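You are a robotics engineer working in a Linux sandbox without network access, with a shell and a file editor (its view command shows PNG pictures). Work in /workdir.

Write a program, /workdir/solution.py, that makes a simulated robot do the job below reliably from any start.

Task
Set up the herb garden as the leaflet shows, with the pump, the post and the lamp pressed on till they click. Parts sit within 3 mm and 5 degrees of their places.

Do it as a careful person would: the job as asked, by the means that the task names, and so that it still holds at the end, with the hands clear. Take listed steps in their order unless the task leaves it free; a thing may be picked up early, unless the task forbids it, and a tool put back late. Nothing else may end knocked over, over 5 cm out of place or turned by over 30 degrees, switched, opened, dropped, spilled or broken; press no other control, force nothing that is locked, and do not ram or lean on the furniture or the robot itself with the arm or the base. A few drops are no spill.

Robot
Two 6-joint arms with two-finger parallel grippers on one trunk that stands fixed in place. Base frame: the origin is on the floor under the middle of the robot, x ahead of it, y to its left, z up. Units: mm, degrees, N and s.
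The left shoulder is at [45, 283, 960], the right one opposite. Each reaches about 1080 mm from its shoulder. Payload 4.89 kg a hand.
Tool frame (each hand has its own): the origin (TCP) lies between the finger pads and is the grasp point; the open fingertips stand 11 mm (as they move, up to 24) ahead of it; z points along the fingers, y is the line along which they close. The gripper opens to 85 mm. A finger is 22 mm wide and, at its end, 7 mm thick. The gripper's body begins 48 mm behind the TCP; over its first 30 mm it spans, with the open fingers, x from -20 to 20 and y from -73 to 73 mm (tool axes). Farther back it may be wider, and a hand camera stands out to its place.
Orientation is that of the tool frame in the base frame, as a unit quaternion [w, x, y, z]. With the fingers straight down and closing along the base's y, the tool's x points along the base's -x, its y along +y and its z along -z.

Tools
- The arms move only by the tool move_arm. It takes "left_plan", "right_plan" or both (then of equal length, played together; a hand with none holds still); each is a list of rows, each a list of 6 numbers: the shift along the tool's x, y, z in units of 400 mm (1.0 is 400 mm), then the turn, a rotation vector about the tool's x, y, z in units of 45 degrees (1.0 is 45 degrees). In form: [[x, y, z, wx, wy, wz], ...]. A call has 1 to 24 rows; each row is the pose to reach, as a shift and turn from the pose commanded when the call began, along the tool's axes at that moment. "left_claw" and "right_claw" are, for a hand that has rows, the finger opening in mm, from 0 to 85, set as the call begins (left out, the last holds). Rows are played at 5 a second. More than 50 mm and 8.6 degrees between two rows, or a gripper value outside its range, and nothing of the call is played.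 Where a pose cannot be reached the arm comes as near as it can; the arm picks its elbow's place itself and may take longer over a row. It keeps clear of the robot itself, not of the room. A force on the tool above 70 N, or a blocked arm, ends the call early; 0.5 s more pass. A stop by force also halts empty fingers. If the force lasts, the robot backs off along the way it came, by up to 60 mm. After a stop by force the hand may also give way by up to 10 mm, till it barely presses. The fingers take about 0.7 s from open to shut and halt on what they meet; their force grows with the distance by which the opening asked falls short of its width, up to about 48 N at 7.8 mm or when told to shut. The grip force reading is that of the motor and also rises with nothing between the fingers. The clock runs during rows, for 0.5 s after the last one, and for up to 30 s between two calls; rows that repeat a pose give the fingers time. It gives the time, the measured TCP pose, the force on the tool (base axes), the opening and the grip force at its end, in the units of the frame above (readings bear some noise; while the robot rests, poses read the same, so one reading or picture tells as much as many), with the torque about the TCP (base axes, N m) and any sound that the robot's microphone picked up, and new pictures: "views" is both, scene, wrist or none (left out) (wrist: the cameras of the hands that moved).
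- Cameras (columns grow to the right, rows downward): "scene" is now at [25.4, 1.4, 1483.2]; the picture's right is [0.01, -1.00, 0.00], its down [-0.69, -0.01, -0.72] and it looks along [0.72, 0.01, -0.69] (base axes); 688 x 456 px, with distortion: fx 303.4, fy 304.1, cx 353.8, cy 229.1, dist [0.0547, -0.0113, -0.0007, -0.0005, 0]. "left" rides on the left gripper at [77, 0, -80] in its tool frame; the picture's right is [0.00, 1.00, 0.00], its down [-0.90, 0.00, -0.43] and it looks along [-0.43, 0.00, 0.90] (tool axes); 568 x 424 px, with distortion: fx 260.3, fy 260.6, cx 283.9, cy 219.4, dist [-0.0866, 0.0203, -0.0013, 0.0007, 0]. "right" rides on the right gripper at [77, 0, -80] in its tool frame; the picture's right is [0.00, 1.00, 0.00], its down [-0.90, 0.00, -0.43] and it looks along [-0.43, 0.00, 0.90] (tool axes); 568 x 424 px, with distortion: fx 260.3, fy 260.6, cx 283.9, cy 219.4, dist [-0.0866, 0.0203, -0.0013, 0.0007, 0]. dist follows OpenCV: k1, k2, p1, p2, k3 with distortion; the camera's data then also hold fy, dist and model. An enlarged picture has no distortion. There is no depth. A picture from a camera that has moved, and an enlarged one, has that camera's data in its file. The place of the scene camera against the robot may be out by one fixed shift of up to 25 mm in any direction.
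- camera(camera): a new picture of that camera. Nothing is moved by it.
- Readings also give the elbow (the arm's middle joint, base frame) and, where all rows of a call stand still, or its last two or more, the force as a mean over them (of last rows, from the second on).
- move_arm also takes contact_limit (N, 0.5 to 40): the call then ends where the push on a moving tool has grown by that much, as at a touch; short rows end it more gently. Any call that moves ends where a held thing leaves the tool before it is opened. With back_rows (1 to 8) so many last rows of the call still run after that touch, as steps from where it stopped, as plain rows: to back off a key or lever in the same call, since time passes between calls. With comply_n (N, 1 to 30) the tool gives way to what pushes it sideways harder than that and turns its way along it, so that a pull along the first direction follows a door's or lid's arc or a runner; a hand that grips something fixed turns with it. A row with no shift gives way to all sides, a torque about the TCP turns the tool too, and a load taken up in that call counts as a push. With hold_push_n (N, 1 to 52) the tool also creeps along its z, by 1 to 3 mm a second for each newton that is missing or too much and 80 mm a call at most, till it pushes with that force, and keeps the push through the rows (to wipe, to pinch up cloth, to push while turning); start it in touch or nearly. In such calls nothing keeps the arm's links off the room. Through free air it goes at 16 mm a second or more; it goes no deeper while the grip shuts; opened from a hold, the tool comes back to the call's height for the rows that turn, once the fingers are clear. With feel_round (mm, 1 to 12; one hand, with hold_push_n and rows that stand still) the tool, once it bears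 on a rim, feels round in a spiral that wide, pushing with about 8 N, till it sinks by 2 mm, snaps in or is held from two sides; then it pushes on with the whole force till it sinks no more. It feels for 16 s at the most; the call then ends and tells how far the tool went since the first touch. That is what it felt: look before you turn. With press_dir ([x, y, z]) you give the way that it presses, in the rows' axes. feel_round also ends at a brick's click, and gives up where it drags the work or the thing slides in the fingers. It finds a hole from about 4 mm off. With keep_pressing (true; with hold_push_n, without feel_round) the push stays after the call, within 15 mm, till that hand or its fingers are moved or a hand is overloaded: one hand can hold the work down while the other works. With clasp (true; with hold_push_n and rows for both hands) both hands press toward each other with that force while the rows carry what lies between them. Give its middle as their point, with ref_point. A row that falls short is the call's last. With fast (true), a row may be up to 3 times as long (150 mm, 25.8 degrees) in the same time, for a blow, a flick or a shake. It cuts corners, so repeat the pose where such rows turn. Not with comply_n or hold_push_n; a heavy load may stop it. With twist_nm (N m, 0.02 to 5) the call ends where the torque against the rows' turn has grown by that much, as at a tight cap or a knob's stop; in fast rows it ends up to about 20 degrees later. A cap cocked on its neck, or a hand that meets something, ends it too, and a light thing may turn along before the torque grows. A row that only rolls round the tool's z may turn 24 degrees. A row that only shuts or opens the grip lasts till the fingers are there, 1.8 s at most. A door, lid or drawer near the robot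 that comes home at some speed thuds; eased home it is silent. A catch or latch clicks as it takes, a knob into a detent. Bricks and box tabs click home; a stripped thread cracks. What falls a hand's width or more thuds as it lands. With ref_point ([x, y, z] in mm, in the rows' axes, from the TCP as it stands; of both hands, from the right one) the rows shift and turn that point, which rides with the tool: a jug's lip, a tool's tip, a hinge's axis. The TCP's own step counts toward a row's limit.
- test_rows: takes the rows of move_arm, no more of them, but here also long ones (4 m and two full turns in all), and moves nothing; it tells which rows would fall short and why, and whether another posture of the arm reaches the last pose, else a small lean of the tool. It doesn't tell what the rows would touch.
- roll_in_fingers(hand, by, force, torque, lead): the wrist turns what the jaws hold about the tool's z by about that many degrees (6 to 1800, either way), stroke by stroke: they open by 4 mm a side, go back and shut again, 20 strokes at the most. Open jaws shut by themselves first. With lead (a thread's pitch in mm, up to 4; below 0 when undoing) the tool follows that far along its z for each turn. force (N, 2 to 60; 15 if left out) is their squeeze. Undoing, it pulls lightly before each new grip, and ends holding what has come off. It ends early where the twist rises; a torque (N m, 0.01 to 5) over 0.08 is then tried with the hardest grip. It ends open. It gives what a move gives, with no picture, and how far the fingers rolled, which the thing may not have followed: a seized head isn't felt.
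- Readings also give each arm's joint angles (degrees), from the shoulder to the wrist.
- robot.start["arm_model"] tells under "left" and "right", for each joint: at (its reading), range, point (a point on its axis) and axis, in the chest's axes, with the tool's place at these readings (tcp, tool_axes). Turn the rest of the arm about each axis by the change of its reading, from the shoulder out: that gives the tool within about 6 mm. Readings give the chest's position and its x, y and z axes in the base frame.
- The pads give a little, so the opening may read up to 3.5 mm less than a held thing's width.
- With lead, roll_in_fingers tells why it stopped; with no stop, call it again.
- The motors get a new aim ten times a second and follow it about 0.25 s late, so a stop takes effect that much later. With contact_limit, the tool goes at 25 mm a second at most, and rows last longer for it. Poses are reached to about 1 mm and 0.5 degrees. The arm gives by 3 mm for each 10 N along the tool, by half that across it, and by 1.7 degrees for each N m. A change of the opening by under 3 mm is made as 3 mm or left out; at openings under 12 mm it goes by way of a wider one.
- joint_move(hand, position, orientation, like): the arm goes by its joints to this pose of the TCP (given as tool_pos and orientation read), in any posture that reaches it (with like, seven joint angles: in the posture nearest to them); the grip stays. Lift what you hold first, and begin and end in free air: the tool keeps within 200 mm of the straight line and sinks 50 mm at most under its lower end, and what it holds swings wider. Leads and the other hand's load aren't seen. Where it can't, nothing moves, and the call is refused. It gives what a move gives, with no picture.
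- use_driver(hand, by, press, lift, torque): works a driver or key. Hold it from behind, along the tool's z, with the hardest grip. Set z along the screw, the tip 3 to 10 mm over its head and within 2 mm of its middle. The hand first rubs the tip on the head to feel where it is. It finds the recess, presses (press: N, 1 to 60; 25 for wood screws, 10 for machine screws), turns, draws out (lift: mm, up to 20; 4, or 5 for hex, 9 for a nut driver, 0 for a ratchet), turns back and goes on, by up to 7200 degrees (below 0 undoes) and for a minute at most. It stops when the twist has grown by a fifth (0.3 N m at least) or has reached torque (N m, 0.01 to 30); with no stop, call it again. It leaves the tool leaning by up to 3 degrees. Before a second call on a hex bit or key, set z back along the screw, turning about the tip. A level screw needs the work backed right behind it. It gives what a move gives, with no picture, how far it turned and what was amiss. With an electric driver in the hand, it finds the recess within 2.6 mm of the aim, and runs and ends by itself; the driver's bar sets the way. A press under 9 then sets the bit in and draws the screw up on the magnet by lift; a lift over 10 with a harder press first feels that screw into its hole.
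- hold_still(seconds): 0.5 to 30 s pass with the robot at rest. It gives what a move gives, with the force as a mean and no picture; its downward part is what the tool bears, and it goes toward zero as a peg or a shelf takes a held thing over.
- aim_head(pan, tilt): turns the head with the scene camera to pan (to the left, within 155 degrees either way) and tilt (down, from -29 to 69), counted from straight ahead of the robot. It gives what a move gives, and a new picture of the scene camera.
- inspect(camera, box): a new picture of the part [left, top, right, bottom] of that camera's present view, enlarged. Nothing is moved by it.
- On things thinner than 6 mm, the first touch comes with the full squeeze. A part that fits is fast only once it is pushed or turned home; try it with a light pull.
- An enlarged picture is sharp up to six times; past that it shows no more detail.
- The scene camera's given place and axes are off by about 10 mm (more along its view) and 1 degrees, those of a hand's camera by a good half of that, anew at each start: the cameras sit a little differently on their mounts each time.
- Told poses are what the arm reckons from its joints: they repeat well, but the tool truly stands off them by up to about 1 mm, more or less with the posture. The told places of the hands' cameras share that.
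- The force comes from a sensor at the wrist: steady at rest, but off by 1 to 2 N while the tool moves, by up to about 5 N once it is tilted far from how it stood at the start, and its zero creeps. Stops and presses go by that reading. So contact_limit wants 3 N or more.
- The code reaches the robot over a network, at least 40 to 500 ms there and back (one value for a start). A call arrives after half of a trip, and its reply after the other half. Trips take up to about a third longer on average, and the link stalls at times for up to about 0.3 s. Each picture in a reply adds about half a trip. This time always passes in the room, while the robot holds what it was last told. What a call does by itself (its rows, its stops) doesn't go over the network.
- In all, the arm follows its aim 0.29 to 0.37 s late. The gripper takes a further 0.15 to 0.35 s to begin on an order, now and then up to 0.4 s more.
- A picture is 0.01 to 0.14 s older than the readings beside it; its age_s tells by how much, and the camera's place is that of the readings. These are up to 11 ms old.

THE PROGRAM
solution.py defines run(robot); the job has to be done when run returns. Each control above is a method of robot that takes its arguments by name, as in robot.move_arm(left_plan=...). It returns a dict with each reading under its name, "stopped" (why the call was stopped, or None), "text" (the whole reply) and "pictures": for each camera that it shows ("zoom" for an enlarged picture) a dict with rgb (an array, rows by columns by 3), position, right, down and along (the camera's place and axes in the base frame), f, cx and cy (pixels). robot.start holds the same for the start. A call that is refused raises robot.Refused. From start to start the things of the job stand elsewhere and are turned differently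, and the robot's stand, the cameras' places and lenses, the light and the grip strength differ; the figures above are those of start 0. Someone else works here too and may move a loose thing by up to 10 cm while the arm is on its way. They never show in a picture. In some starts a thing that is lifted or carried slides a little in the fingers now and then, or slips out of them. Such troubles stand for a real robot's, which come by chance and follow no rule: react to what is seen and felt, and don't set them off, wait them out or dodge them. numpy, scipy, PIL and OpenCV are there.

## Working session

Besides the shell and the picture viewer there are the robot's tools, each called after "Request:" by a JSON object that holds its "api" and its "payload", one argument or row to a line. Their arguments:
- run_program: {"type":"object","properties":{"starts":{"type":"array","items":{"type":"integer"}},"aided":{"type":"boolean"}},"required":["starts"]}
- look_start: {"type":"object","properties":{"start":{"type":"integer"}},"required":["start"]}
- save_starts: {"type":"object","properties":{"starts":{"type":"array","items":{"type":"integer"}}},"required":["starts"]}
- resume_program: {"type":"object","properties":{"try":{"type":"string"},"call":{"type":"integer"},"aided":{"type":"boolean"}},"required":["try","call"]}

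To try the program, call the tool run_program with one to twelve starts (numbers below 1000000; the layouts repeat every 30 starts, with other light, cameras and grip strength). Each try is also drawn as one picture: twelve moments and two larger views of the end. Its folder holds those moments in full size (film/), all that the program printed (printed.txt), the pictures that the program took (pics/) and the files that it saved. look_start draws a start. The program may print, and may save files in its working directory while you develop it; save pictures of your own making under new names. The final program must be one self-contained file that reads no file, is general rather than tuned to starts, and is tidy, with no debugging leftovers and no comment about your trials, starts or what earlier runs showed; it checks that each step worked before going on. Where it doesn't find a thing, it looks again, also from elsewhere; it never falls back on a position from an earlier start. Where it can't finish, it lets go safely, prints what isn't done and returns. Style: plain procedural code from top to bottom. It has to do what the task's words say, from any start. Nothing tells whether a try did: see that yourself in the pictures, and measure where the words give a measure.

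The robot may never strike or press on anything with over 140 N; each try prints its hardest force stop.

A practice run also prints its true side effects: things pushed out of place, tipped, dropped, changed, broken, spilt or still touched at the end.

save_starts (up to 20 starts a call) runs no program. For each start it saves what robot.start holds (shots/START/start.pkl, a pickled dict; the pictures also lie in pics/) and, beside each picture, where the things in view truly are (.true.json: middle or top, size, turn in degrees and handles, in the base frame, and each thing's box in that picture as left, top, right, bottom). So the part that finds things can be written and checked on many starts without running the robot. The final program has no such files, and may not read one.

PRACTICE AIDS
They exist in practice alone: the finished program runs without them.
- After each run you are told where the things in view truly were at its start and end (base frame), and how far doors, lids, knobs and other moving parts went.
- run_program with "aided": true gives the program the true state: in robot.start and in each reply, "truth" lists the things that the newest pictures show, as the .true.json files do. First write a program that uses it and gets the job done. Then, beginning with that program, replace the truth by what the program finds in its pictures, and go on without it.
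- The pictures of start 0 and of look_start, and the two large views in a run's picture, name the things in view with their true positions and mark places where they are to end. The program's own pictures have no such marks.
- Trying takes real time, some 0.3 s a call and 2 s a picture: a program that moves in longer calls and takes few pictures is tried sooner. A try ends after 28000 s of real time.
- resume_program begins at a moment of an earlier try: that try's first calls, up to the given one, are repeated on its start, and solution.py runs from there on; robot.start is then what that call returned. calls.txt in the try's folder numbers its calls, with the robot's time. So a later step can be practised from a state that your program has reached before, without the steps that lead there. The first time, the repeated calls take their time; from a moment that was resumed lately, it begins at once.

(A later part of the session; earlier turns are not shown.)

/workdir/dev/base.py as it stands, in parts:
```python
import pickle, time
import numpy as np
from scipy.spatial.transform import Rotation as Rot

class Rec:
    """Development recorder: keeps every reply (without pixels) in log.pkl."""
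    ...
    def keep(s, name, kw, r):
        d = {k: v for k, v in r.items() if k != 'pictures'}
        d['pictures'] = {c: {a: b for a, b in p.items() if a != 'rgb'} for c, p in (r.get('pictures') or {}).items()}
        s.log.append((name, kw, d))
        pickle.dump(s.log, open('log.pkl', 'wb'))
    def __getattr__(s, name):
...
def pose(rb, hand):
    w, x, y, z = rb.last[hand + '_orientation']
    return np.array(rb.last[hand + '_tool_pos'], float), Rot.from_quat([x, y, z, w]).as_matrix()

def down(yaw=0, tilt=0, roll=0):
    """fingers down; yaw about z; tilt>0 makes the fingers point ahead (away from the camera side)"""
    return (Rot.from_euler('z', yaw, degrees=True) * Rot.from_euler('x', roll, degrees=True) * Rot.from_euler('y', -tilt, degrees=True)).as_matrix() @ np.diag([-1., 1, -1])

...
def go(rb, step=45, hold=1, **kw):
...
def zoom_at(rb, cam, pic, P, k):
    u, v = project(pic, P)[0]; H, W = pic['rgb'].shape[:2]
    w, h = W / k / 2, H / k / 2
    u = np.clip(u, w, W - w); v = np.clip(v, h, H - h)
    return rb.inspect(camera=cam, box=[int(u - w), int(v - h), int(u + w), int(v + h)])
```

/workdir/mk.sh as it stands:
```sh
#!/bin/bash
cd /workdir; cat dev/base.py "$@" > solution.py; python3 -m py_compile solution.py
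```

```bash
cd /workdir; R=$(ls -d runs/* | tail -1); ls $R $R/pics; cat $R/calls.txt; cat $R/printed.txt
```

```text
runs/004_start0:
calls.txt
film
film.png
log.pkl
pics
printed.txt
solution.py

runs/004_start0/pics:
000_left.json
000_left.png
000_right.json
000_right.png
000_scene.json
000_scene.png
002_scene.json
002_scene.png
003_zoom.json
003_zoom.png
004_zoom.json
004_zoom.png
005_left.json
005_left.png
005_right.json
005_right.png
006_zoom.json
006_zoom.png
007_zoom.json
007_zoom.png
1 2.7 s move_arm
2 3.7 s aim_head
3 3.8 s inspect
4 3.9 s inspect
5 6.9 s move_arm
6 7.0 s inspect
7 7.1 s inspect
time: 2.7
left_tool_pos: [479.9, 520.6, 1119.3]
left_orientation: [0.001, -0.001, 1.0, -0.001]
left_wrist_force: [0.3, -0.2, 0.3]
left_moment: [0.04, 0.04, 0.0]
left_opening: 85.2
left_gripper_force: 0.0
left_joint angles: [-31.5, -11.1, 0.0, 103.3, 92.3, 89.9, -31.5]
left_elbow: [-6.2, 371.0, 1377.1]
right_tool_pos: [480.3, -554.8, 1118.0]
right_orientation: [-0.001, 0.001, 1.0, -0.009]
right_wrist_force: [1.0, 21.1, -5.7]
right_moment: [-0.89, -0.04, -0.12]
right_opening: 83.7
right_gripper_force: 0.0
right_joint angles: [-35.1, -9.8, 0.0, 102.7, 93.4, 90.8, -35.0]
right_elbow: [5.0, -373.0, 1379.0]
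left joints allow a turn about the tool's z of: [140.0, -200.0]
right joints allow a turn about the tool's z of: [210.0, -140.0]
chest position: [0.0, 0.6, 960.1]
chest axes: [[1.0, 0.0001, -0.0002], [-0.0001, 1.0, -0.0006], [0.0002, 0.0006, 1.0]]
head pan, tilt: [0.7, 43.7] {'stopped': None, 'time': 2.7, 'left_tool_pos': [479.9, 520.6, 1119.3], 'left_orientation': [0.001, -0.001, 1.0, -0.001], 'left_wrist_force': [0.3, -0.2, 0.3], 'left_moment': [0.04, 0.04, 0.0], 'left_opening': 85.2, 'left_gripper_force': 0.0, 'left_joint angles': [-31.5, -11.1, 0.0, 103.3, 92.3, 89.9, -31.5], 'left_elbow': [-6.2, 371.0, 1377.1], 'right_tool_pos': [480.3, -554.8, 1118.0], 'right_orientation': [-0.001, 0.001, 1.0, -0.009], 'right_wrist_force': [1.0, 21.1, -5.7], 'right_moment': [-0.89, -0.04, -0.12], 'right_opening': 83.7, 'right_gripper_force': 0.0, 'right_joint angles': [-35.1, -9.8, 0.0, 102.7, 93.4, 90.8, -35.0], 'right_elbow': [5.0, -373.0, 1379.0], "left joints allow a turn about the tool's z of": [140.0, -200.0], "right joints allow a turn about the tool's z of": [210.0, -140.0], 'chest position': [0.0, 0.6, 960.1], 'chest axes': [[1.0, 0.0001, -0.0002], [-0.0001, 1.0, -0.0006], [0.0002, 0.0006, 1.0]], 'head pan, tilt': [0.7, 43.7]}
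4.566062688827515
time: 6.9
left_tool_pos: [803.4, 391.9, 1051.9]
left_orientation: [-0.2, 0.001, 0.98, -0.001]
left_wrist_force: [-0.2, 0.1, -0.4]
left_moment: [-0.02, -0.01, 0.02]
left_opening: 85.2
left_gripper_force: 0.1
left_joint angles: [-7.3, 62.3, 0.0, 4.3, 43.6, 92.8, -6.8]
left_elbow: [434.1, 461.0, 1157.9]
right_tool_pos: [790.6, -318.6, 1077.2]
right_orientation: [-0.192, -0.002, 0.981, 0.009]
right_wrist_force: [-0.1, -0.6, -0.1]
right_moment: [0.09, 0.0, -0.03]
right_opening: 85.2
right_gripper_force: 0.0
right_joint angles: [-2.6, 60.8, 0.0, 3.2, 41.9, 90.0, -2.8]
right_elbow: [431.0, -430.0, 1166.9]
right hand out of reach, approached as far as the arm can: row 10 (row 10: joint 3 at its end (1 is at the shoulder); short by 16.0 mm and 1.0 degrees)
left joints allow a turn about the tool's z of: [160.0, -180.0]
right joints allow a turn about the tool's z of: [170.0, -170.0]
chest position: [0.1, 0.3, 960.1]
chest axes: [[1.0, 0.0001, -0.0002], [-0.0001, 1.0, -0.0002], [0.0002, 0.0002, 1.0]]
head pan, tilt: [0.1, 42.0]
8.449474573135376
```

```bash
cd /workdir; cat > dev/mont.py <<'EOF'
import sys
from PIL import Image
def mont(files,out,cols=2,scale=1.0):
    ims=[Image.open(f).convert('RGB') if isinstance(f,str) else Image.fromarray(f) for f in files]
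    ims=[i.resize((int(i.width*scale),int(i.height*scale)),Image.LANCZOS) for i in ims]
    w=max(i.width for i in ims);h=max(i.height for i in ims)
    W=Image.new('RGB',(w*cols,h*((len(ims)+cols-1)//cols)))
    for k,i in enumerate(ims): W.paste(i,((k%cols)*w,(k//cols)*h))
    W.save(out)
if __name__=='__main__':
    mont(sys.argv[4:],sys.argv[1],int(sys.argv[2]),float(sys.argv[3]))
EOF
R=runs/004_start0; python3 dev/mont.py v/a.png 2 1 $R/pics/002_scene.png $R/pics/003_zoom.png $R/pics/005_right.png $R/pics/006_zoom.png $R/pics/005_left.png $R/pics/007_zoom.png
```

```text
(no output)
```

View /workdir/v/a.png

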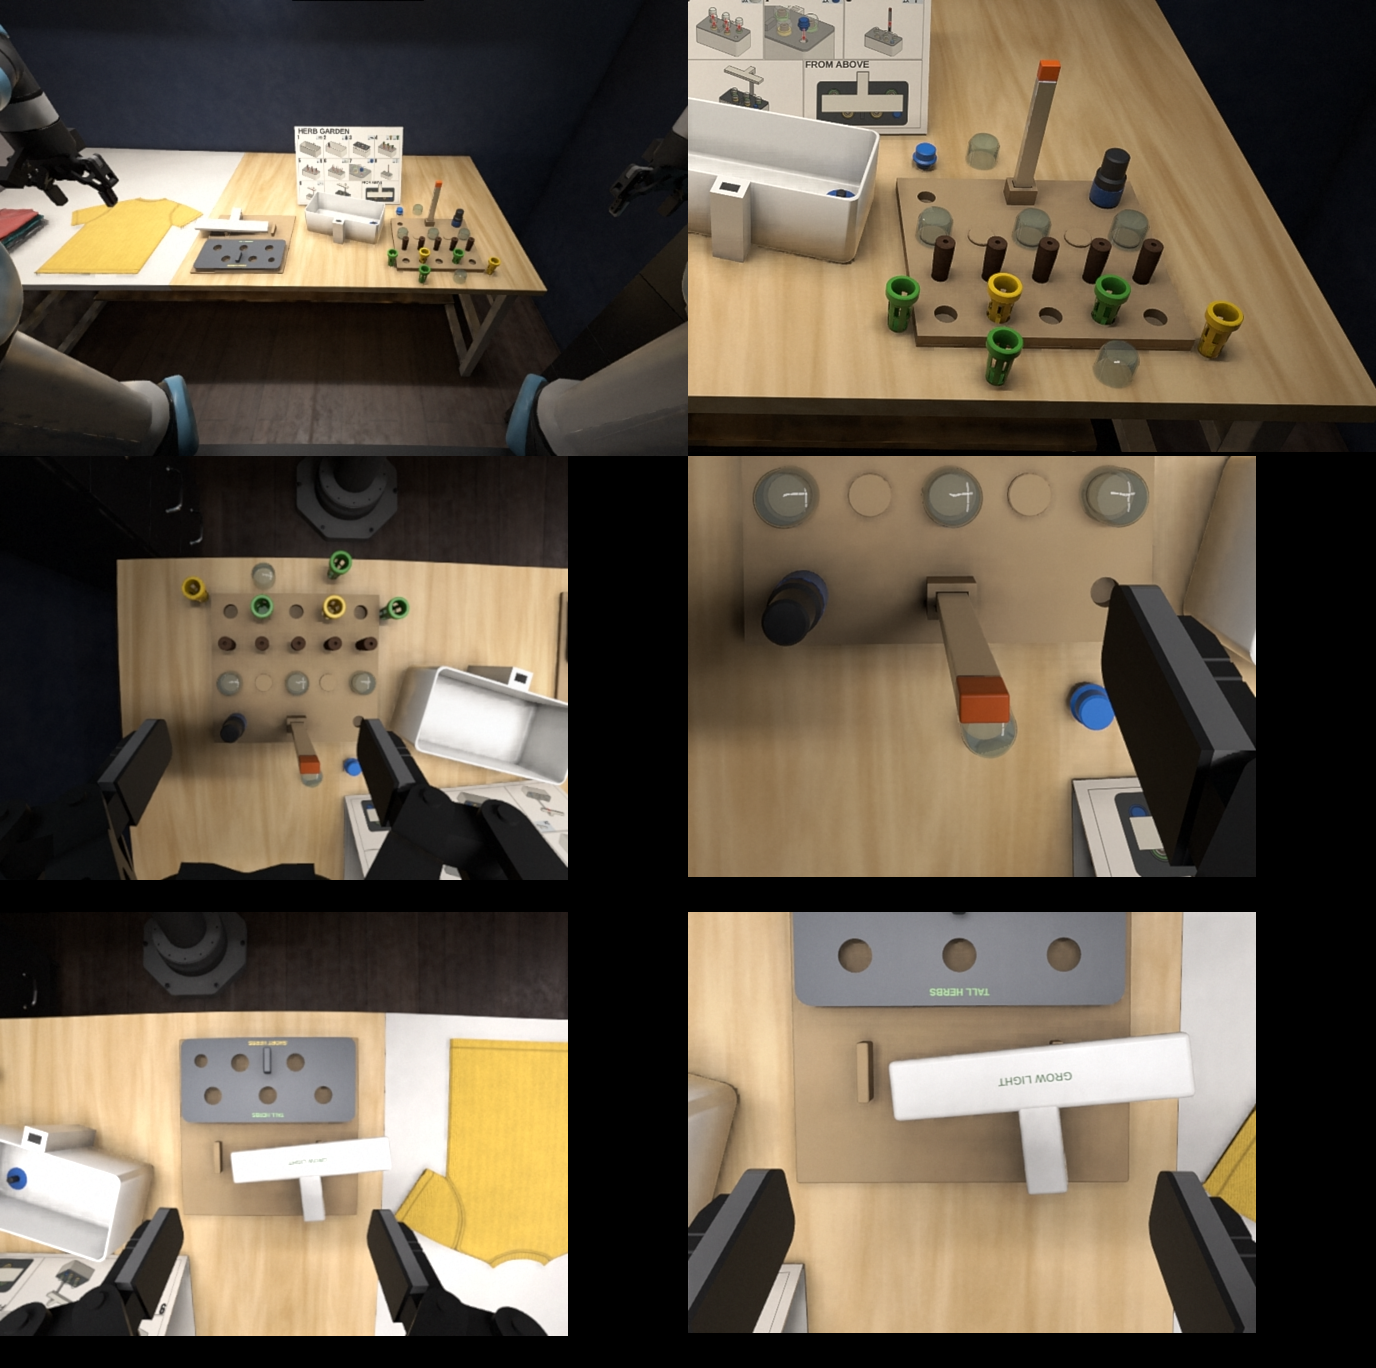

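```bash
cd /workdir
cat >> dev/base.py <<'EOF'

def joints(hand, p, R):
    s = 1 if hand == 'left' else -1
    a = R[:, 2]; W = np.array(p) - 242 * a - [60, 420 * s, 960]
    r = np.hypot(W[0], W[1])
    if r < 140: return None
    phi = np.arctan2(W[1], W[0]) + s * np.arcsin(134 / r)
    h = np.array([np.cos(phi), np.sin(phi), 0]); n = np.array([-np.sin(phi), np.cos(phi), 0])
    u = np.cross(a, n); u /= np.linalg.norm(u)
    V = W - 100 * u; L = np.hypot(V @ h, V[2])
    if L > 816.8: return None
    q4 = np.degrees(np.arccos((L * L - 425 ** 2 - 392 ** 2) / (2 * 425 * 392)))
    q2 = np.degrees(np.arctan2(V @ h, V[2]) - np.arctan2(392 * np.sin(np.radians(q4)), 425 + 392 * np.cos(np.radians(q4))))
    q5 = q2 + q4 + np.degrees(np.arctan2(u[2], u @ h))
    q6 = np.degrees(np.arccos(s * (a @ n)))
    q7 = s * np.degrees(np.arctan2(R[:, 1] @ -u, R[:, 0] @ -u))
    return np.array([-s * np.degrees(phi), q2, q4, q5, q6, q7])
EOF
cat > dev/t.py <<'EOF'
import sys; sys.path.insert(0,'dev')
from base import *
L=pickle.load(open('runs/004_start0/log.pkl','rb'))
class B: pass
for n,kw,d in L:
    if 'left_tool_pos' in d and n!='inspect':
        b=B(); b.last=d
        for h in('left','right'): print(h,np.round(joints(h,*pose(b,h)),1),d[h+'_joint angles'])
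print(L[3][2].keys())
import json
pic=json.load(open('runs/004_start0/pics/002_scene.json')); print(pic)
import cv2
def ray(pic,uv):
    K=np.array([[pic['f'],0,pic['cx']],[0,pic.get('fy',pic['f']),pic['cy']],[0,0,1]])
    x=cv2.undistortPoints(np.array([[uv]],float),K,np.array(pic.get('dist',[0]*5),float))[0,0]
    return np.array(pic['right'])*x[0]+np.array(pic['down'])*x[1]+pic['along']
for uv in [(547,292),(470,157),(245,153),(300,289)]:
    r=ray(pic,uv); print(uv, pic['position']+r*(730-pic['position'][2])/r[2])
EOF
python3 dev/t.py
```

```text
left [  6.1  21.1  84.5 105.6  90.    6.2] [6.1, 21.1, 0.0, 84.5, 105.6, 90.0, 6.2]
right [ -2.5  -3.9 110.1 106.2  90.   -2.5] [-2.5, -3.8, 0.0, 110.0, 106.2, 90.0, -2.5]
left [-31.6 -11.1 103.4  92.4  90.2 -31.5] [-31.5, -11.1, 0.0, 103.3, 92.3, 89.9, -31.5]
right [-34.9  -9.7 102.6  93.4  89.1 -34.8] [-35.1, -9.8, 0.0, 102.7, 93.4, 90.8, -35.0]
left [-31.5 -11.  103.3  92.3  90.  -31.4] [-31.5, -11.0, 0.0, 103.3, 92.3, 90.0, -31.4]
right [-34.9  -9.7 102.6  93.4  89.1 -34.9] [-35.1, -9.8, 0.0, 102.7, 93.5, 90.8, -35.0]
left [-7.3 62.1  4.7 43.9 87.2 -6.9] [-7.3, 62.3, 0.0, 4.3, 43.6, 92.8, -6.8]Traceback (most recent call last):
  File "/workdir/dev/t.py", line 8, in <module>
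    for h in('left','right'): print(h,np.round(joints(h,*pose(b,h)),1),d[h+'_joint angles'])
                                      ~~~~~~~~^^^^^^^^^^^^^^^^^^^^^^^^
    return _wrapfunc(a, 'round', decimals=decimals, out=out)
    return _wrapit(obj, method, *args, **kwds)
    result = getattr(arr, method)(*args, **kwds)
TypeError: unsupported operand type(s) for *: 'NoneType' and 'float'
```

```bash
cd /workdir; sed -i 's/np.arccos(s \* (a @ n))/np.arccos(-s * (a @ n))/; s/if L > 816.8: return None/if L > 816.99: return None/' dev/base.py; sed -i 's/print(h,np.round(joints(h,\*pose(b,h)),1)/print(h,joints(h,*pose(b,h))/' dev/t.py; python3 dev/t.py | tail -8
cat > dev/e1.py <<'EOF'
def run(robot):
    rb = Rec(robot)
    r = go(rb, left=([480, 480, 1130], down()), right=([400, -380, 1130], down()))
    r = rb.aim_head(pan=0, tilt=42); pic = r['pictures']['scene']
    zoom_at(rb, 'scene', pic, [800, -270, 770], 3.3)
    zoom_at(rb, 'scene', pic, [830, 330, 770], 3.3)
    zoom_at(rb, 'scene', pic, [1060, 70, 870], 4)
    r = go(rb, left=([760, 370, 1050], down()), right=([720, -290, 1050], down()), views='wrist')
    zoom_at(rb, 'right', r['pictures']['right'], [900, -280, 750], 2)
    zoom_at(rb, 'left', r['pictures']['left'], [860, 380, 750], 1.6)
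EOF
./mk.sh dev/e1.py
```

```text
left [-7.29952739 62.06646012  4.73925251 43.8935089  92.76499996 -6.8560134 ] [-7.3, 62.3, 0.0, 4.3, 43.6, 92.8, -6.8]
right None [-2.6, 60.8, 0.0, 3.2, 41.9, 90.0, -2.8]
dict_keys(['stopped', 'text', '3.20 times; it has an f, cx and cy of its own', 'truth', 'pictures'])
{'position': [27.6, 1.0, 1486.5], 'right': [0.0013, -1.0, 0.0006], 'down': [-0.6694, -0.0013, -0.7429], 'along': [0.7429, 0.0006, -0.6694], 'f': 303.4, 'cx': 353.8, 'cy': 229.1, 'fy': 304.1, 'dist': [0.0547, -0.0113, -0.0007, -0.0005, 0], 'model': 'radial', 'age_s': 0.085}
(547, 292) [ 588.50263812 -574.65440393  730.        ]
(470, 157) [1403.78429732 -577.1401953   730.        ]
(245, 153) [1441.92112664  554.95926272  730.        ]
(300, 289) [594.75084754 165.21419868 730.        ]
```

Request:
{"api": "run_program", "payload": {
  "starts": [6,14,20],
  "aided": true
}}

```text
start 6: the program ran to its end; ended at 7 s after 8 calls; force stops 0; side effects: none; picture: runs/005_start6/film.png
truly, at the start (base frame, mm): garden tank middle [769.0, 29.0, 777.0], turned -82.0 degrees; planting deck middle [692.0, 396.0, 756.0], turned -92.0 degrees; green pod basket middle [611.0, -204.0, 743.0], turned 67.0 degrees; peat plug middle [730.0, -172.0, 767.0], turned -90.0 degrees; pod dome middle [830.0, -155.0, 765.0], turned -90.0 degrees; green pod basket middle [675.0, -280.0, 764.0], turned -90.0 degrees; peat plug middle [604.0, -235.0, 762.0], turned -69.0 degrees; pod dome middle [609.0, -295.0, 747.0], turned 115.0 degrees; green pod basket middle [675.0, -334.0, 764.0], turned -90.0 degrees; peat plug middle [932.0, -221.0, 762.0], turned 44.0 degrees; pod dome middle [741.0, -246.0, 765.0], turned 77.0 degrees; yellow pod basket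 middle [675.0, -226.0, 764.0], turned -90.0 degrees; peat plug middle [607.0, -363.0, 762.0], turned -120.0 degrees; pod dome middle [792.0, -334.0, 765.0], turned -90.0 degrees; yellow pod basket middle [706.0, -438.0, 759.0], turned -145.0 degrees; peat plug middle [626.0, -423.0, 762.0], turned -90.0 degrees
truly, at the end (base frame, mm): garden tank middle [769.0, 29.0, 777.0], turned -82.0 degrees; planting deck middle [692.0, 396.0, 756.0], turned -92.0 degrees; green pod basket middle [611.0, -204.0, 743.0], turned 67.0 degrees; peat plug middle [730.0, -172.0, 767.0], turned -90.0 degrees; pod dome middle [830.0, -155.0, 765.0], turned -90.0 degrees; green pod basket middle [675.0, -280.0, 764.0], turned -90.0 degrees; peat plug middle [604.0, -235.0, 762.0], turned -69.0 degrees; pod dome middle [609.0, -295.0, 747.0], turned 115.0 degrees; green pod basket middle [675.0, -334.0, 764.0], turned -90.0 degrees; peat plug middle [932.0, -221.0, 762.0], turned 44.0 degrees; pod dome middle [741.0, -246.0, 765.0], turned 77.0 degrees; yellow pod basket middle [675.0, -226.0, 764.0], turned -90.0 degrees; peat plug middle [607.0, -363.0, 762.0], turned -120.0 degrees; pod dome middle [792.0, -334.0, 765.0], turned -90.0 degrees; yellow pod basket middle [706.0, -438.0, 759.0], turned -145.0 degrees; peat plug middle [626.0, -423.0, 762.0], turned -90.0 degrees

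start 14: the program ran to its end; ended at 11 s after 8 calls; force stops 0; side effects: none; picture: runs/005_start14/film.png
truly, at the start (base frame, mm): garden tank middle [812.0, 54.0, 777.0], turned -177.0 degrees; planting deck middle [742.0, 307.0, 756.0], turned -84.0 degrees; green pod basket middle [677.0, -140.0, 759.0], turned 67.0 degrees; peat plug middle [780.0, -172.0, 767.0], turned -90.0 degrees; pod dome middle [842.0, -172.0, 765.0], turned -90.0 degrees; green pod basket middle [725.0, -280.0, 764.0], turned -90.0 degrees; peat plug middle [665.0, -283.0, 762.0], turned 53.0 degrees; pod dome middle [842.0, -226.0, 765.0], turned -90.0 degrees; green pod basket middle [725.0, -334.0, 764.0], turned -90.0 degrees; peat plug middle [780.0, -280.0, 767.0], turned -90.0 degrees; pod dome middle [842.0, -280.0, 765.0], turned -90.0 degrees; yellow pod basket middle [670.0, -201.0, 759.0], turned 136.0 degrees; peat plug middle [965.0, -242.0, 762.0], turned 108.0 degrees; pod dome middle [667.0, -346.0, 747.0], turned 101.0 degrees; yellow pod basket middle [711.0, -434.0, 759.0], turned 82.0 degrees; peat plug middle [780.0, -388.0, 767.0], turned -90.0 degrees
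truly, at the end (base frame, mm): garden tank middle [812.0, 54.0, 777.0], turned -177.0 degrees; planting deck middle [742.0, 307.0, 756.0], turned -84.0 degrees; green pod basket middle [677.0, -140.0, 759.0], turned 67.0 degrees; peat plug middle [780.0, -172.0, 767.0], turned -90.0 degrees; pod dome middle [842.0, -172.0, 765.0], turned -90.0 degrees; green pod basket middle [725.0, -280.0, 764.0], turned -90.0 degrees; peat plug middle [665.0, -283.0, 762.0], turned 53.0 degrees; pod dome middle [842.0, -226.0, 765.0], turned -90.0 degrees; green pod basket middle [725.0, -334.0, 764.0], turned -90.0 degrees; peat plug middle [780.0, -280.0, 767.0], turned -90.0 degrees; pod dome middle [842.0, -280.0, 765.0], turned -90.0 degrees; yellow pod basket middle [670.0, -201.0, 759.0], turned 136.0 degrees; peat plug middle [965.0, -242.0, 762.0], turned 108.0 degrees; pod dome middle [667.0, -346.0, 747.0], turned 101.0 degrees; yellow pod basket middle [711.0, -434.0, 759.0], turned 82.0 degrees; peat plug middle [780.0, -388.0, 767.0], turned -90.0 degrees

start 20: the program ran to its end; ended at 8 s after 8 calls; force stops 0; side effects: none; picture: runs/005_start20/film.png
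truly, at the start (base frame, mm): garden tank middle [831.0, -9.0, 777.0], turned -177.0 degrees; planting deck middle [721.0, 341.0, 756.0], turned -90.0 degrees; green pod basket middle [675.0, -172.0, 764.0], turned -90.0 degrees; peat plug middle [730.0, -172.0, 767.0], turned -90.0 degrees; pod dome middle [792.0, -172.0, 765.0], turned -90.0 degrees; green pod basket middle [675.0, -280.0, 764.0], turned -90.0 degrees; peat plug middle [730.0, -226.0, 767.0], turned -90.0 degrees; pod dome middle [847.0, -230.0, 765.0], turned -95.0 degrees; green pod basket middle [675.0, -334.0, 764.0], turned -90.0 degrees; peat plug middle [730.0, -280.0, 767.0], turned -90.0 degrees; pod dome middle [979.0, -241.0, 747.0], turned 176.0 degrees; yellow pod basket middle [606.0, -365.0, 759.0], turned -81.0 degrees; peat plug middle [606.0, -222.0, 762.0], turned -17.0 degrees; pod dome middle [792.0, -334.0, 765.0], turned -90.0 degrees; yellow pod basket middle [706.0, -434.0, 759.0], turned -98.0 degrees; peat plug middle [730.0, -388.0, 767.0], turned -90.0 degrees
truly, at the end (base frame, mm): garden tank middle [831.0, -9.0, 777.0], turned -177.0 degrees; planting deck middle [721.0, 341.0, 756.0], turned -90.0 degrees; green pod basket middle [675.0, -172.0, 764.0], turned -90.0 degrees; peat plug middle [730.0, -172.0, 767.0], turned -90.0 degrees; pod dome middle [792.0, -172.0, 765.0], turned -90.0 degrees; green pod basket middle [675.0, -280.0, 764.0], turned -90.0 degrees; peat plug middle [730.0, -226.0, 767.0], turned -90.0 degrees; pod dome middle [847.0, -230.0, 765.0], turned -95.0 degrees; green pod basket middle [675.0, -334.0, 764.0], turned -90.0 degrees; peat plug middle [730.0, -280.0, 767.0], turned -90.0 degrees; pod dome middle [979.0, -241.0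, 747.0], turned 176.0 degrees; yellow pod basket middle [606.0, -365.0, 759.0], turned -81.0 degrees; peat plug middle [606.0, -222.0, 762.0], turned -17.0 degrees; pod dome middle [792.0, -334.0, 765.0], turned -90.0 degrees; yellow pod basket middle [706.0, -434.0, 759.0], turned -98.0 degrees; peat plug middle [730.0, -388.0, 767.0], turned -90.0 degrees
```

```bash
cd /workdir; F=""; for s in 6 14 20; do R=runs/005_start$s/pics; F="$F $R/003_zoom.png $R/007_zoom.png $R/008_zoom.png"; done; python3 dev/mont.py v/a.png 3 0.9 $F
```

```text
Traceback (most recent call last):
  File "/workdir/dev/mont.py", line 11, in <module>
    mont(sys.argv[4:],sys.argv[1],int(sys.argv[2]),float(sys.argv[3]))
    ~~~~^^^^^^^^^^^^^^^^^^^^^^^^^^^^^^^^^^^^^^^^^^^^^^^^^^^^^^^^^^^^^^
  File "/workdir/dev/mont.py", line 4, in mont
    ims=[Image.open(f).convert('RGB') if isinstance(f,str) else Image.fromarray(f) for f in files]
         ~~~~~~~~~~^^^
    fp = builtins.open(filename, "rb")
FileNotFoundError: [Errno 2] No such file or directory: 'runs/005_start14/pics/008_zoom.png'
```

View /workdir/v/a.png

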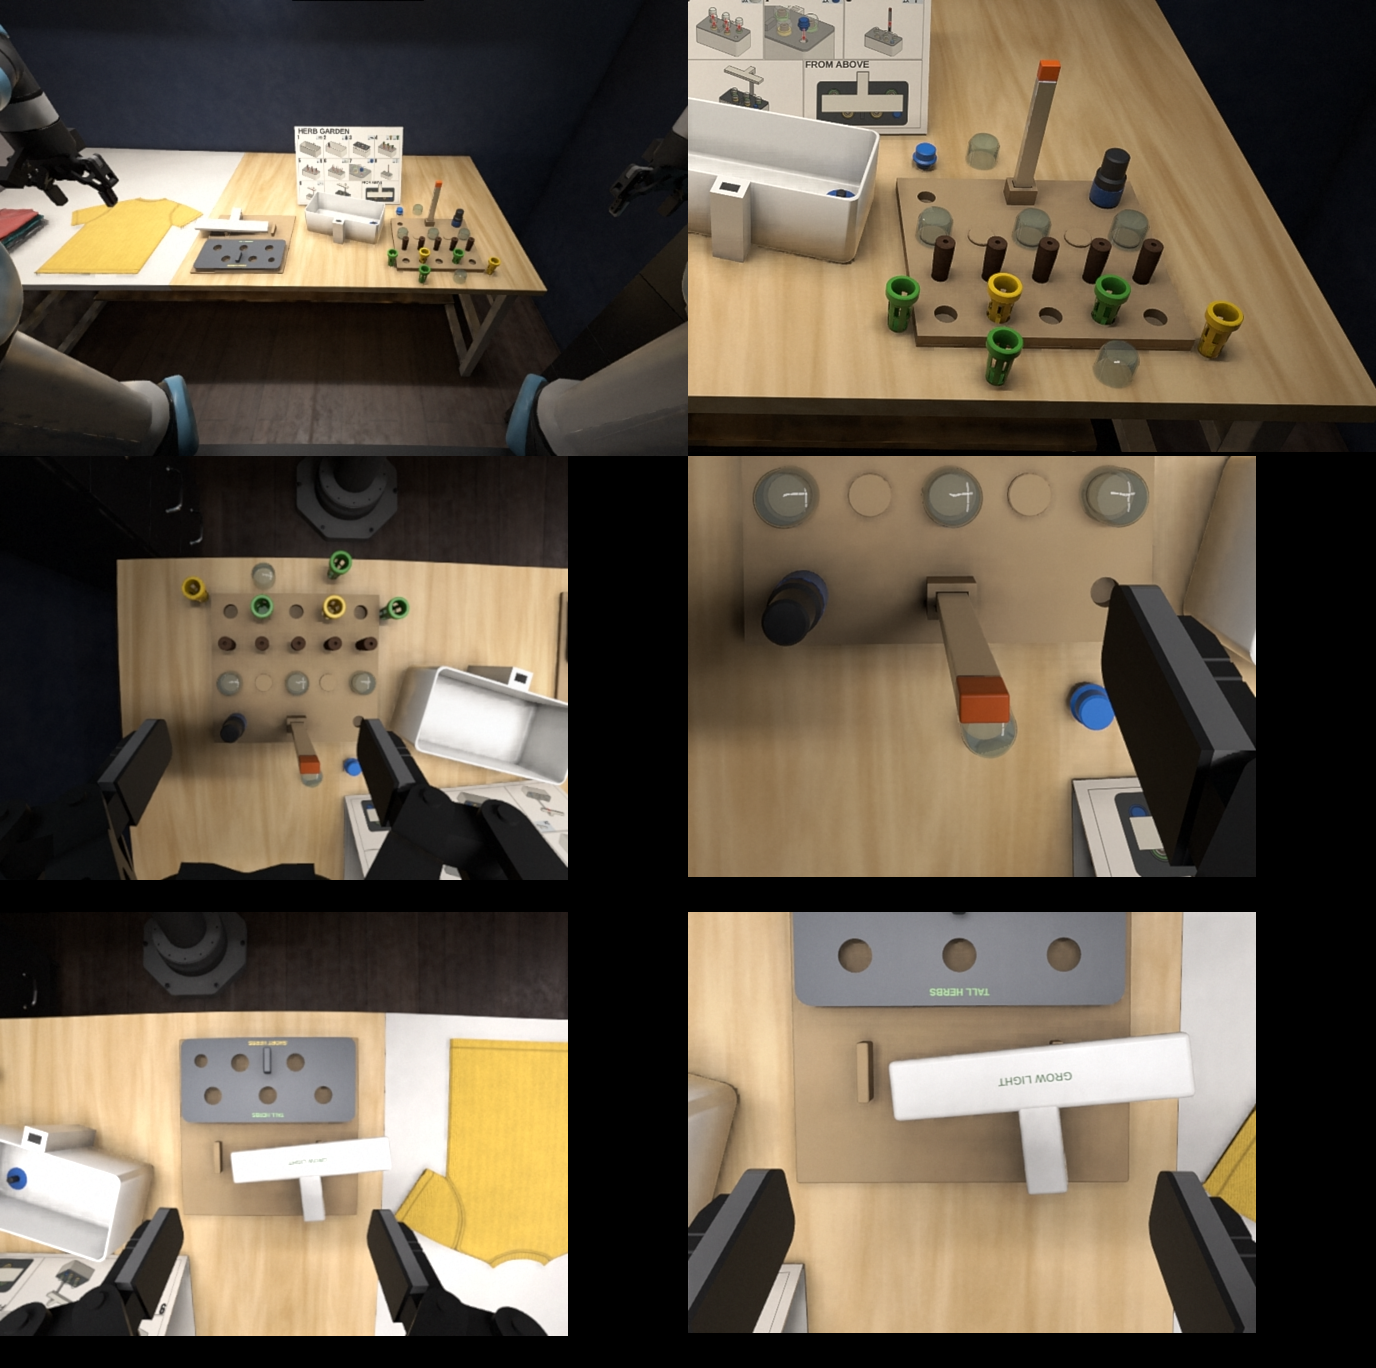

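```bash
cd /workdir; for s in 6 14 20; do ls runs/005_start$s/pics | grep png | tr '\n' ' '; cat runs/005_start$s/calls.txt | tr '\n' ';'; echo; done; F=""; for s in 6 14 20; do Z=($(ls runs/005_start$s/pics/*zoom.png)); F="$F ${Z[0]} ${Z[-2]} ${Z[-1]}"; done; python3 dev/mont.py v/a.png 3 0.9 $F
```

```text
000_left.png 000_right.png 000_scene.png 002_scene.png 003_zoom.png 004_zoom.png 005_zoom.png 006_left.png 006_right.png 007_zoom.png 008_zoom.png 1 2.5 s move_arm;2 3.6 s aim_head;3 3.7 s inspect;4 3.8 s inspect;5 3.9 s inspect;6 6.6 s move_arm;7 6.7 s inspect;8 6.8 s inspect;
000_left.png 000_right.png 000_scene.png 002_scene.png 003_zoom.png 004_zoom.png 005_zoom.png 006_left.png 006_right.png 007_zoom.png 009_zoom.png 1 2.7 s move_arm;2 4.1 s aim_head;3 4.7 s inspect;4 5.3 s inspect;5 5.8 s inspect;6 8.9 s move_arm;7 9.7 s inspect;8 10.2 s inspect;
000_left.png 000_right.png 000_scene.png 002_scene.png 003_zoom.png 004_zoom.png 005_zoom.png 006_left.png 006_right.png 007_zoom.png 008_zoom.png 1 3.0 s move_arm;2 4.2 s aim_head;3 4.5 s inspect;4 4.7 s inspect;5 4.9 s inspect;6 7.6 s move_arm;7 8.0 s inspect;8 8.2 s inspect;
```

View /workdir/v/a.png

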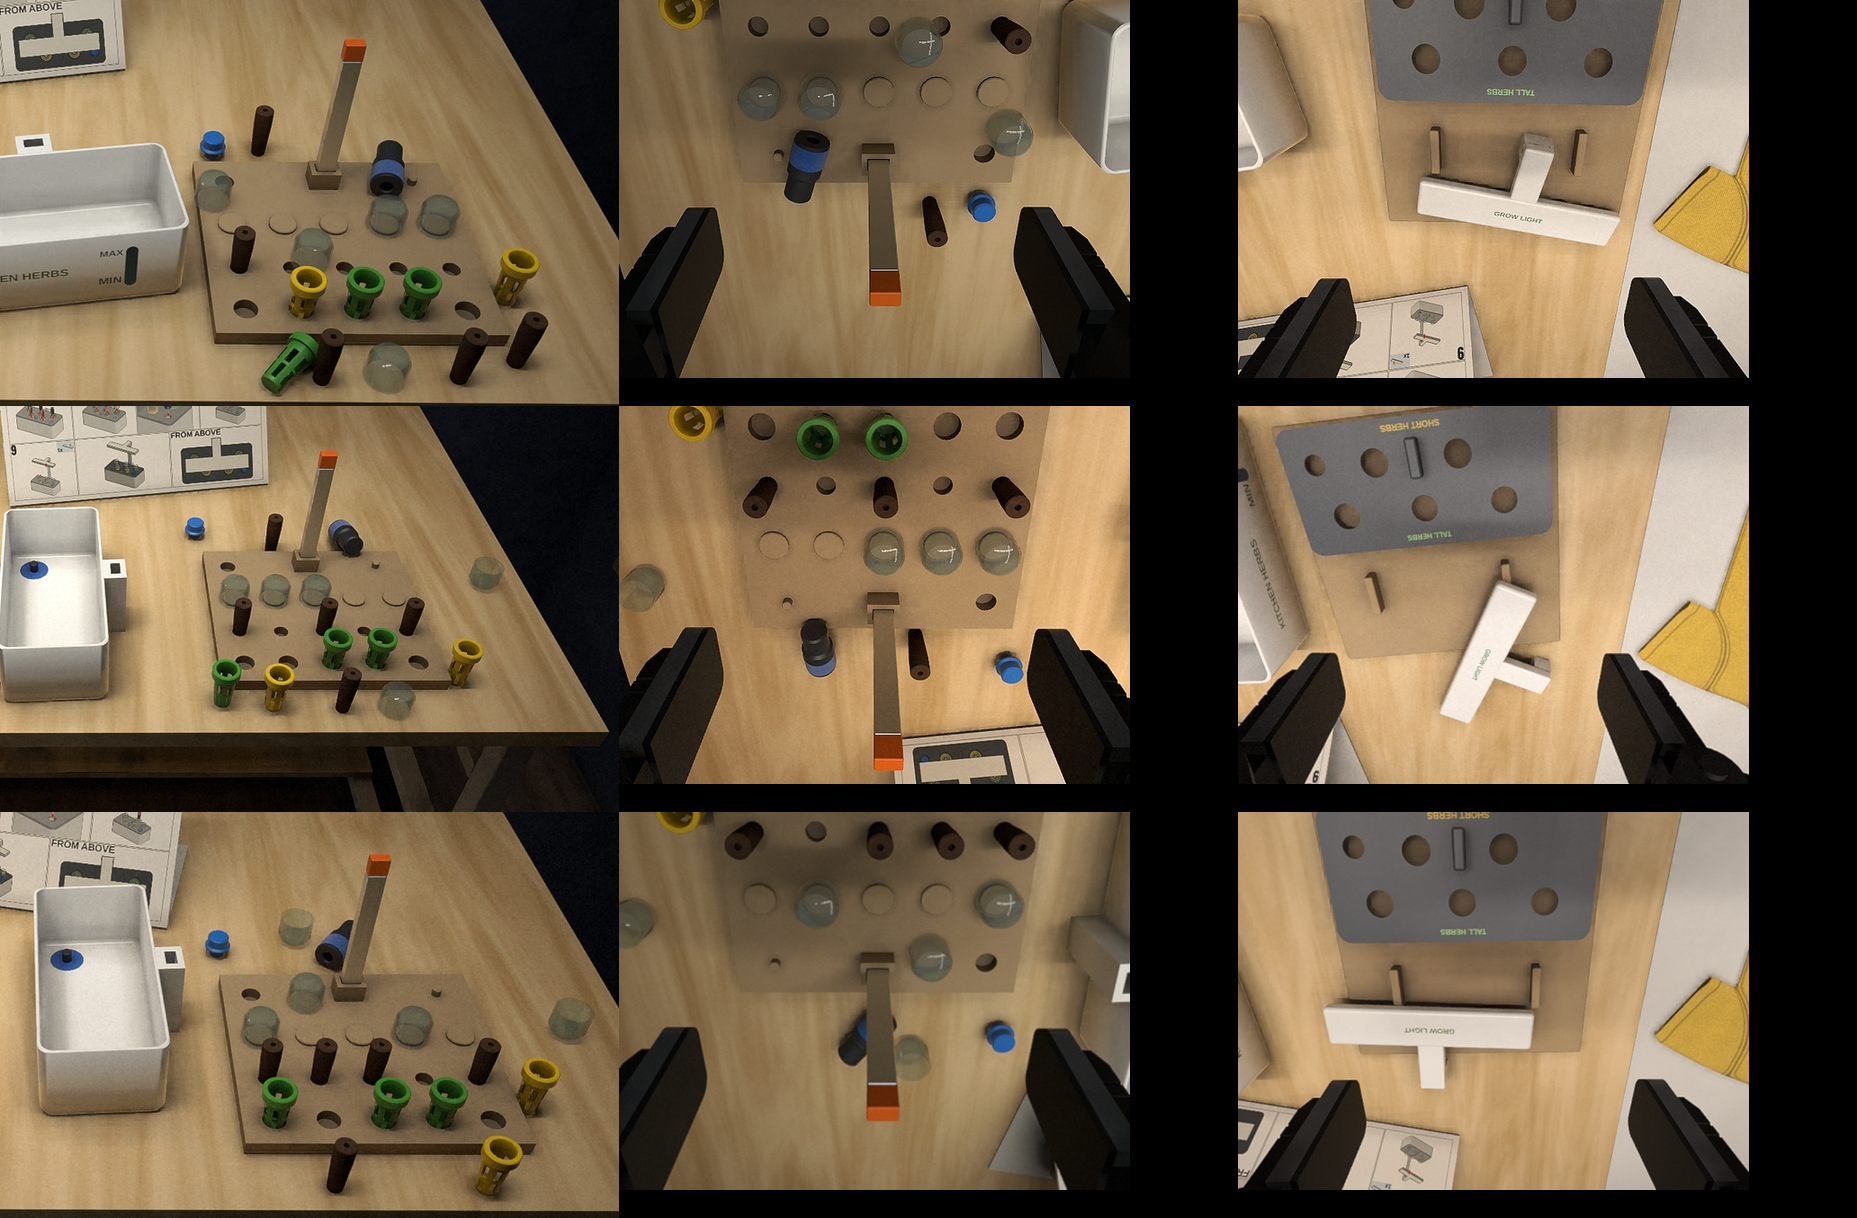

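```bash
cd /workdir; python3 - <<'EOF'
s=open('dev/base.py').read()
s=s.replace("""        s.log.append((name, kw, d))
""","""        for c, p in (r.get('pictures') or {}).items():
            fn = f'p{len(s.log):03d}_{c}.png'; d['pictures'][c]['file'] = fn
            Image.fromarray(p['rgb']).save(fn, compress_level=1)
        d['state'] = {k: v for k, v in {**s.last, **d}.items() if k.startswith(('left_', 'right_')) or k == 'time'}
        s.log.append((name, kw, d))
""").replace("import numpy as np\n","import numpy as np\nfrom PIL import Image\n",1)
s+='''
def aim(target, dist, yaw=0, tilt=0, roll=0, up=12):
    """tool pose whose hand camera sees target `up` degrees over its middle"""
    R = down(yaw, tilt, roll); a = np.radians(25.5 - up)
    c = np.array(target) - R @ np.array([-np.sin(a), 0, np.cos(a)]) * dist
    return c - R @ np.array([77, 0, -80.]), R
'''
open('dev/base.py','w').write(s)
EOF
cat > dev/e2.py <<'EOF'
VIEWS=[(350,0,0,0),(350,0,25,0),(360,0,-25,0),(350,75,0,0),(350,150,0,0),(350,75,0,20),(350,-70,0,0),(350,-140,0,0),(350,-70,0,-20),(450,0,10,0),(330,0,0,25),(330,0,0,-25)]
def run(robot):
    rb = Rec(robot)
    for d,yaw,tilt,roll in VIEWS:
        L=aim([700,330,750],d,yaw,tilt,roll); R=aim([690,-230,750],d+10,yaw,tilt,roll)
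        print(L[0].round(),R[0].round(),joints('left',*L),joints('right',*R))
        r=go(rb,left=L,right=R,hold=3,views='wrist')
        for h in('left','right'):
            rb.inspect(camera=h,box=[95,0,473,282])
if __name__=='__main__':
    np.set_printoptions(precision=0,suppress=True)
    for d,yaw,tilt,roll in VIEWS:
        L=aim([700,330,750],d,yaw,tilt,roll); R=aim([690,-230,750],d+10,yaw,tilt,roll)
        print(L[0].round(),R[0].round(),joints('left',*L),joints('right',*R))
EOF
./mk.sh dev/e2.py; python3 solution.py
```

```text
[ 695.  330. 1010.] [ 683. -230. 1020.] [ -4.  21.  85. 106.  90.  -4.] [  5.  22.  82. 104.  90.   5.]
[586. 330. 984.] [ 569. -230.  992.] [ -6.  -0. 125. 150.  87.  -5.] [  8.   1. 122. 148.  93.   7.]
[808. 330. 998.] [ 800. -230. 1008.] [-3. 62. 14. 51. 91. -3.] None
[ 699.  325. 1010.] [ 688. -237. 1020.] [ -4.  21.  84. 105.  90.  71.] [  4.  22.  82. 104.  90. -71.]
[ 704.  328. 1010.] [ 696. -234. 1020.] [ -4.  22.  83. 105.  90. 146.] [   5.   23.   80.  103.   90. -145.]
[785. 302. 995.] [ 777. -261. 1004.] [ 0. 49. 39. 68. 95. 76.] [  0.  47.  40.  68.  85. -76.]
[ 698.  334. 1010.] [ 688. -223. 1020.] [ -4.  21.  84. 105.  90. -74.] [  6.  22.  81. 103.  90.  76.]
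[ 704.  333. 1010.] [ 695. -225. 1020.] [  -4.   22.   83.  105.   90. -144.] [  5.  23.  80. 103.  90. 145.]
[782. 365. 995.] [ 774. -192. 1004.] [ -8.  45.  45.  71.  86. -78.] [ 9. 53. 30. 63. 94. 79.]
[ 610.  330. 1097.] [ 596. -230. 1106.] [ -5.   2.  98. 110.  89.  -5.] [  6.   3.  95. 108.  91.   6.]
[700. 228. 968.] [ 688. -336.  977.] [ 14.  31.  77. 102. 114.  15.] [-14.  21.  91. 106.  66. -15.]
[700. 432. 968.] [ 688. -124.  977.] [-22.  24.  87. 102.  67. -24.] [ 22.  36.  67.  93. 113.  24.]
```

```bash
cd /workdir; sed -i 's/(360,0,-25,0)/(360,0,-15,0)/' dev/e2.py; ./mk.sh dev/e2.py
```

```text
(no output)
```

Request:
{"api": "run_program", "payload": {
  "starts": [0],
  "aided": true
}}

```text
start 0: the program ran to its end; ended at 40 s after 36 calls; force stops 0; side effects: none; picture: runs/006_start0/film.png
truly, at the start (base frame, mm): garden tank middle [845.0, 36.0, 777.0], turned 75.0 degrees; planting deck middle [694.0, 370.0, 756.0], turned -90.0 degrees; green pod basket middle [674.0, -124.0, 759.0], turned 80.0 degrees; peat plug middle [730.0, -172.0, 767.0], turned -90.0 degrees; pod dome middle [792.0, -172.0, 765.0], turned -90.0 degrees; green pod basket middle [607.0, -215.0, 759.0], turned 178.0 degrees; peat plug middle [730.0, -226.0, 767.0], turned -90.0 degrees; pod dome middle [616.0, -334.0, 747.0], turned -91.0 degrees; green pod basket middle [675.0, -334.0, 764.0], turned -90.0 degrees; peat plug middle [730.0, -280.0, 767.0], turned -90.0 degrees; pod dome middle [792.0, -280.0, 765.0], turned -90.0 degrees; yellow pod basket middle [675.0, -226.0, 764.0], turned -90.0 degrees; peat plug middle [730.0, -334.0, 767.0], turned -90.0 degrees; pod dome middle [954.0, -253.0, 747.0], turned 38.0 degrees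; yellow pod basket middle [646.0, -438.0, 759.0], turned -36.0 degrees; peat plug middle [730.0, -388.0, 767.0], turned -90.0 degrees
truly, at the end (base frame, mm): garden tank middle [845.0, 36.0, 777.0], turned 75.0 degrees; planting deck middle [694.0, 370.0, 756.0], turned -90.0 degrees; green pod basket middle [674.0, -124.0, 759.0], turned 80.0 degrees; peat plug middle [730.0, -172.0, 767.0], turned -90.0 degrees; pod dome middle [792.0, -172.0, 765.0], turned -90.0 degrees; green pod basket middle [607.0, -215.0, 759.0], turned 178.0 degrees; peat plug middle [730.0, -226.0, 767.0], turned -90.0 degrees; pod dome middle [616.0, -334.0, 747.0], turned -91.0 degrees; green pod basket middle [675.0, -334.0, 764.0], turned -90.0 degrees; peat plug middle [730.0, -280.0, 767.0], turned -90.0 degrees; pod dome middle [792.0, -280.0, 765.0], turned -90.0 degrees; yellow pod basket middle [675.0, -226.0, 764.0], turned -90.0 degrees; peat plug middle [730.0, -334.0, 767.0], turned -90.0 degrees; pod dome middle [954.0, -253.0, 747.0], turned 38.0 degrees; yellow pod basket middle [646.0, -438.0, 759.0], turned -36.0 degrees; peat plug middle [730.0, -388.0, 767.0], turned -90.0 degrees
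[ 695.  330. 1010.] [ 683. -230. 1020.] [ -3.99117548  20.65459664  84.93578122 105.59037786  90.
  -3.99117548] [  5.0883354   21.61581953  82.11698982 103.73280934  90.
   5.0883354 ]
[586. 330. 984.] [ 569. -230.  992.] [-6.03219834e+00 -1.24239455e-01  1.24937108e+02  1.49691236e+02
  8.74545525e+01 -5.47063232e+00] [  7.66332894   1.4601198  121.92625998 148.19006619  93.23072696
   6.95271941]
[ 763.  330. 1013.] [ 753. -230. 1023.] [-3.30534346 39.60880354 52.60716899 77.23980387 90.85504314 -3.19295374] [ 4.20913089 41.08335058 48.63963082 74.76162302 88.91151091  4.06619775]
[ 699.  325. 1010.] [ 688. -237. 1020.] [ -3.55750949  21.20214816  84.1681972  105.37034536  90.
  71.44249051] [  4.44172942  22.02916095  81.53222151 103.56138245  90.
 -70.55827058]
[ 704.  328. 1010.] [ 696. -234. 1020.] [ -3.724825   21.8604886  83.2383594 105.098848   90.        146.275175 ] [   4.67634132   23.18620746   79.87962853  103.06583599   90.
 -145.32365868]
[785. 302. 995.] [ 777. -261. 1004.] [ 0.35668512 48.75389997 39.0457312  68.40002449 94.96015761 76.20503728] [  0.27811552  47.22536891  40.48274474  68.3615901   84.82926585
 -75.60383218]
[ 698.  334. 1010.] [ 688. -223. 1020.] [ -4.3724969   20.98317815  84.47579142 105.45896957  90.
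 -74.3724969 ] [  5.63872279  22.47952853  80.8917053  103.37123383  90.
  75.63872279]
[ 704.  333. 1010.] [ 695. -225. 1020.] [  -4.21099855   21.69877382   83.46746446  105.16623828   90.
 -144.21099855] [  5.38823424  23.40907447  79.55867511 102.96774958  90.
 145.38823424]
[782. 365. 995.] [ 774. -192. 1004.] [ -7.71875551  45.43198896  44.9630406   70.81756435  85.82797231
 -78.43885366] [ 8.68186727 52.80756785 30.17732622 63.34382029 93.84879675 79.34833382]
[ 610.  330. 1097.] [ 596. -230. 1106.] [ -5.00511666   1.84197367  97.92421858 109.72882672  89.13194238
  -4.92945523] [  6.36864676   3.49722895  94.82114228 108.2578933   91.10369629
   6.27266983]
[700. 228. 968.] [ 688. -336.  977.] [ 13.71163776  31.24012585  77.31630767 102.24905045 114.24090154
  15.0674848 ] [-13.98196818  20.90291666  91.49727635 105.97192186  65.78908112
 -15.36209213]
[700. 432. 968.] [ 688. -124.  977.] [-22.00305588  23.98641874  87.47897523 101.55555026  66.93118703
 -24.03027961] [ 22.00596819  36.1848869   66.99205518  93.26587656 113.06831173
  24.0333978 ]
```

```bash
cd /workdir; R=$(ls -d runs/* | tail -1); echo $R; ls $R | tr '\n' ' '; python3 dev/mont.py v/a.png 4 0.7 $(ls $R/p*_zoom.png | head -16)
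```

```text
runs/006_start0
calls.txt film film.png log.pkl p000_left.png p000_right.png p000_scene.png p001_left.png p001_right.png p002_zoom.png p003_zoom.png p004_left.png p004_right.png p005_zoom.png p006_zoom.png p007_left.png p007_right.png p008_zoom.png p009_zoom.png p010_left.png p010_right.png p011_zoom.png p012_zoom.png p013_left.png p013_right.png p014_zoom.png p015_zoom.png p016_left.png p016_right.png p017_zoom.png p018_zoom.png p019_left.png p019_right.png p020_zoom.png p021_zoom.png p022_left.png p022_right.png p023_zoom.png p024_zoom.png p025_left.png p025_right.png p026_zoom.png p027_zoom.png p028_left.png p028_right.png p029_zoom.png p030_zoom.png p031_left.png p031_right.png p032_zoom.png p033_zoom.png p034_left.png p034_right.png p035_zoom.png p036_zoom.png pics printed.txt solution.py 
```

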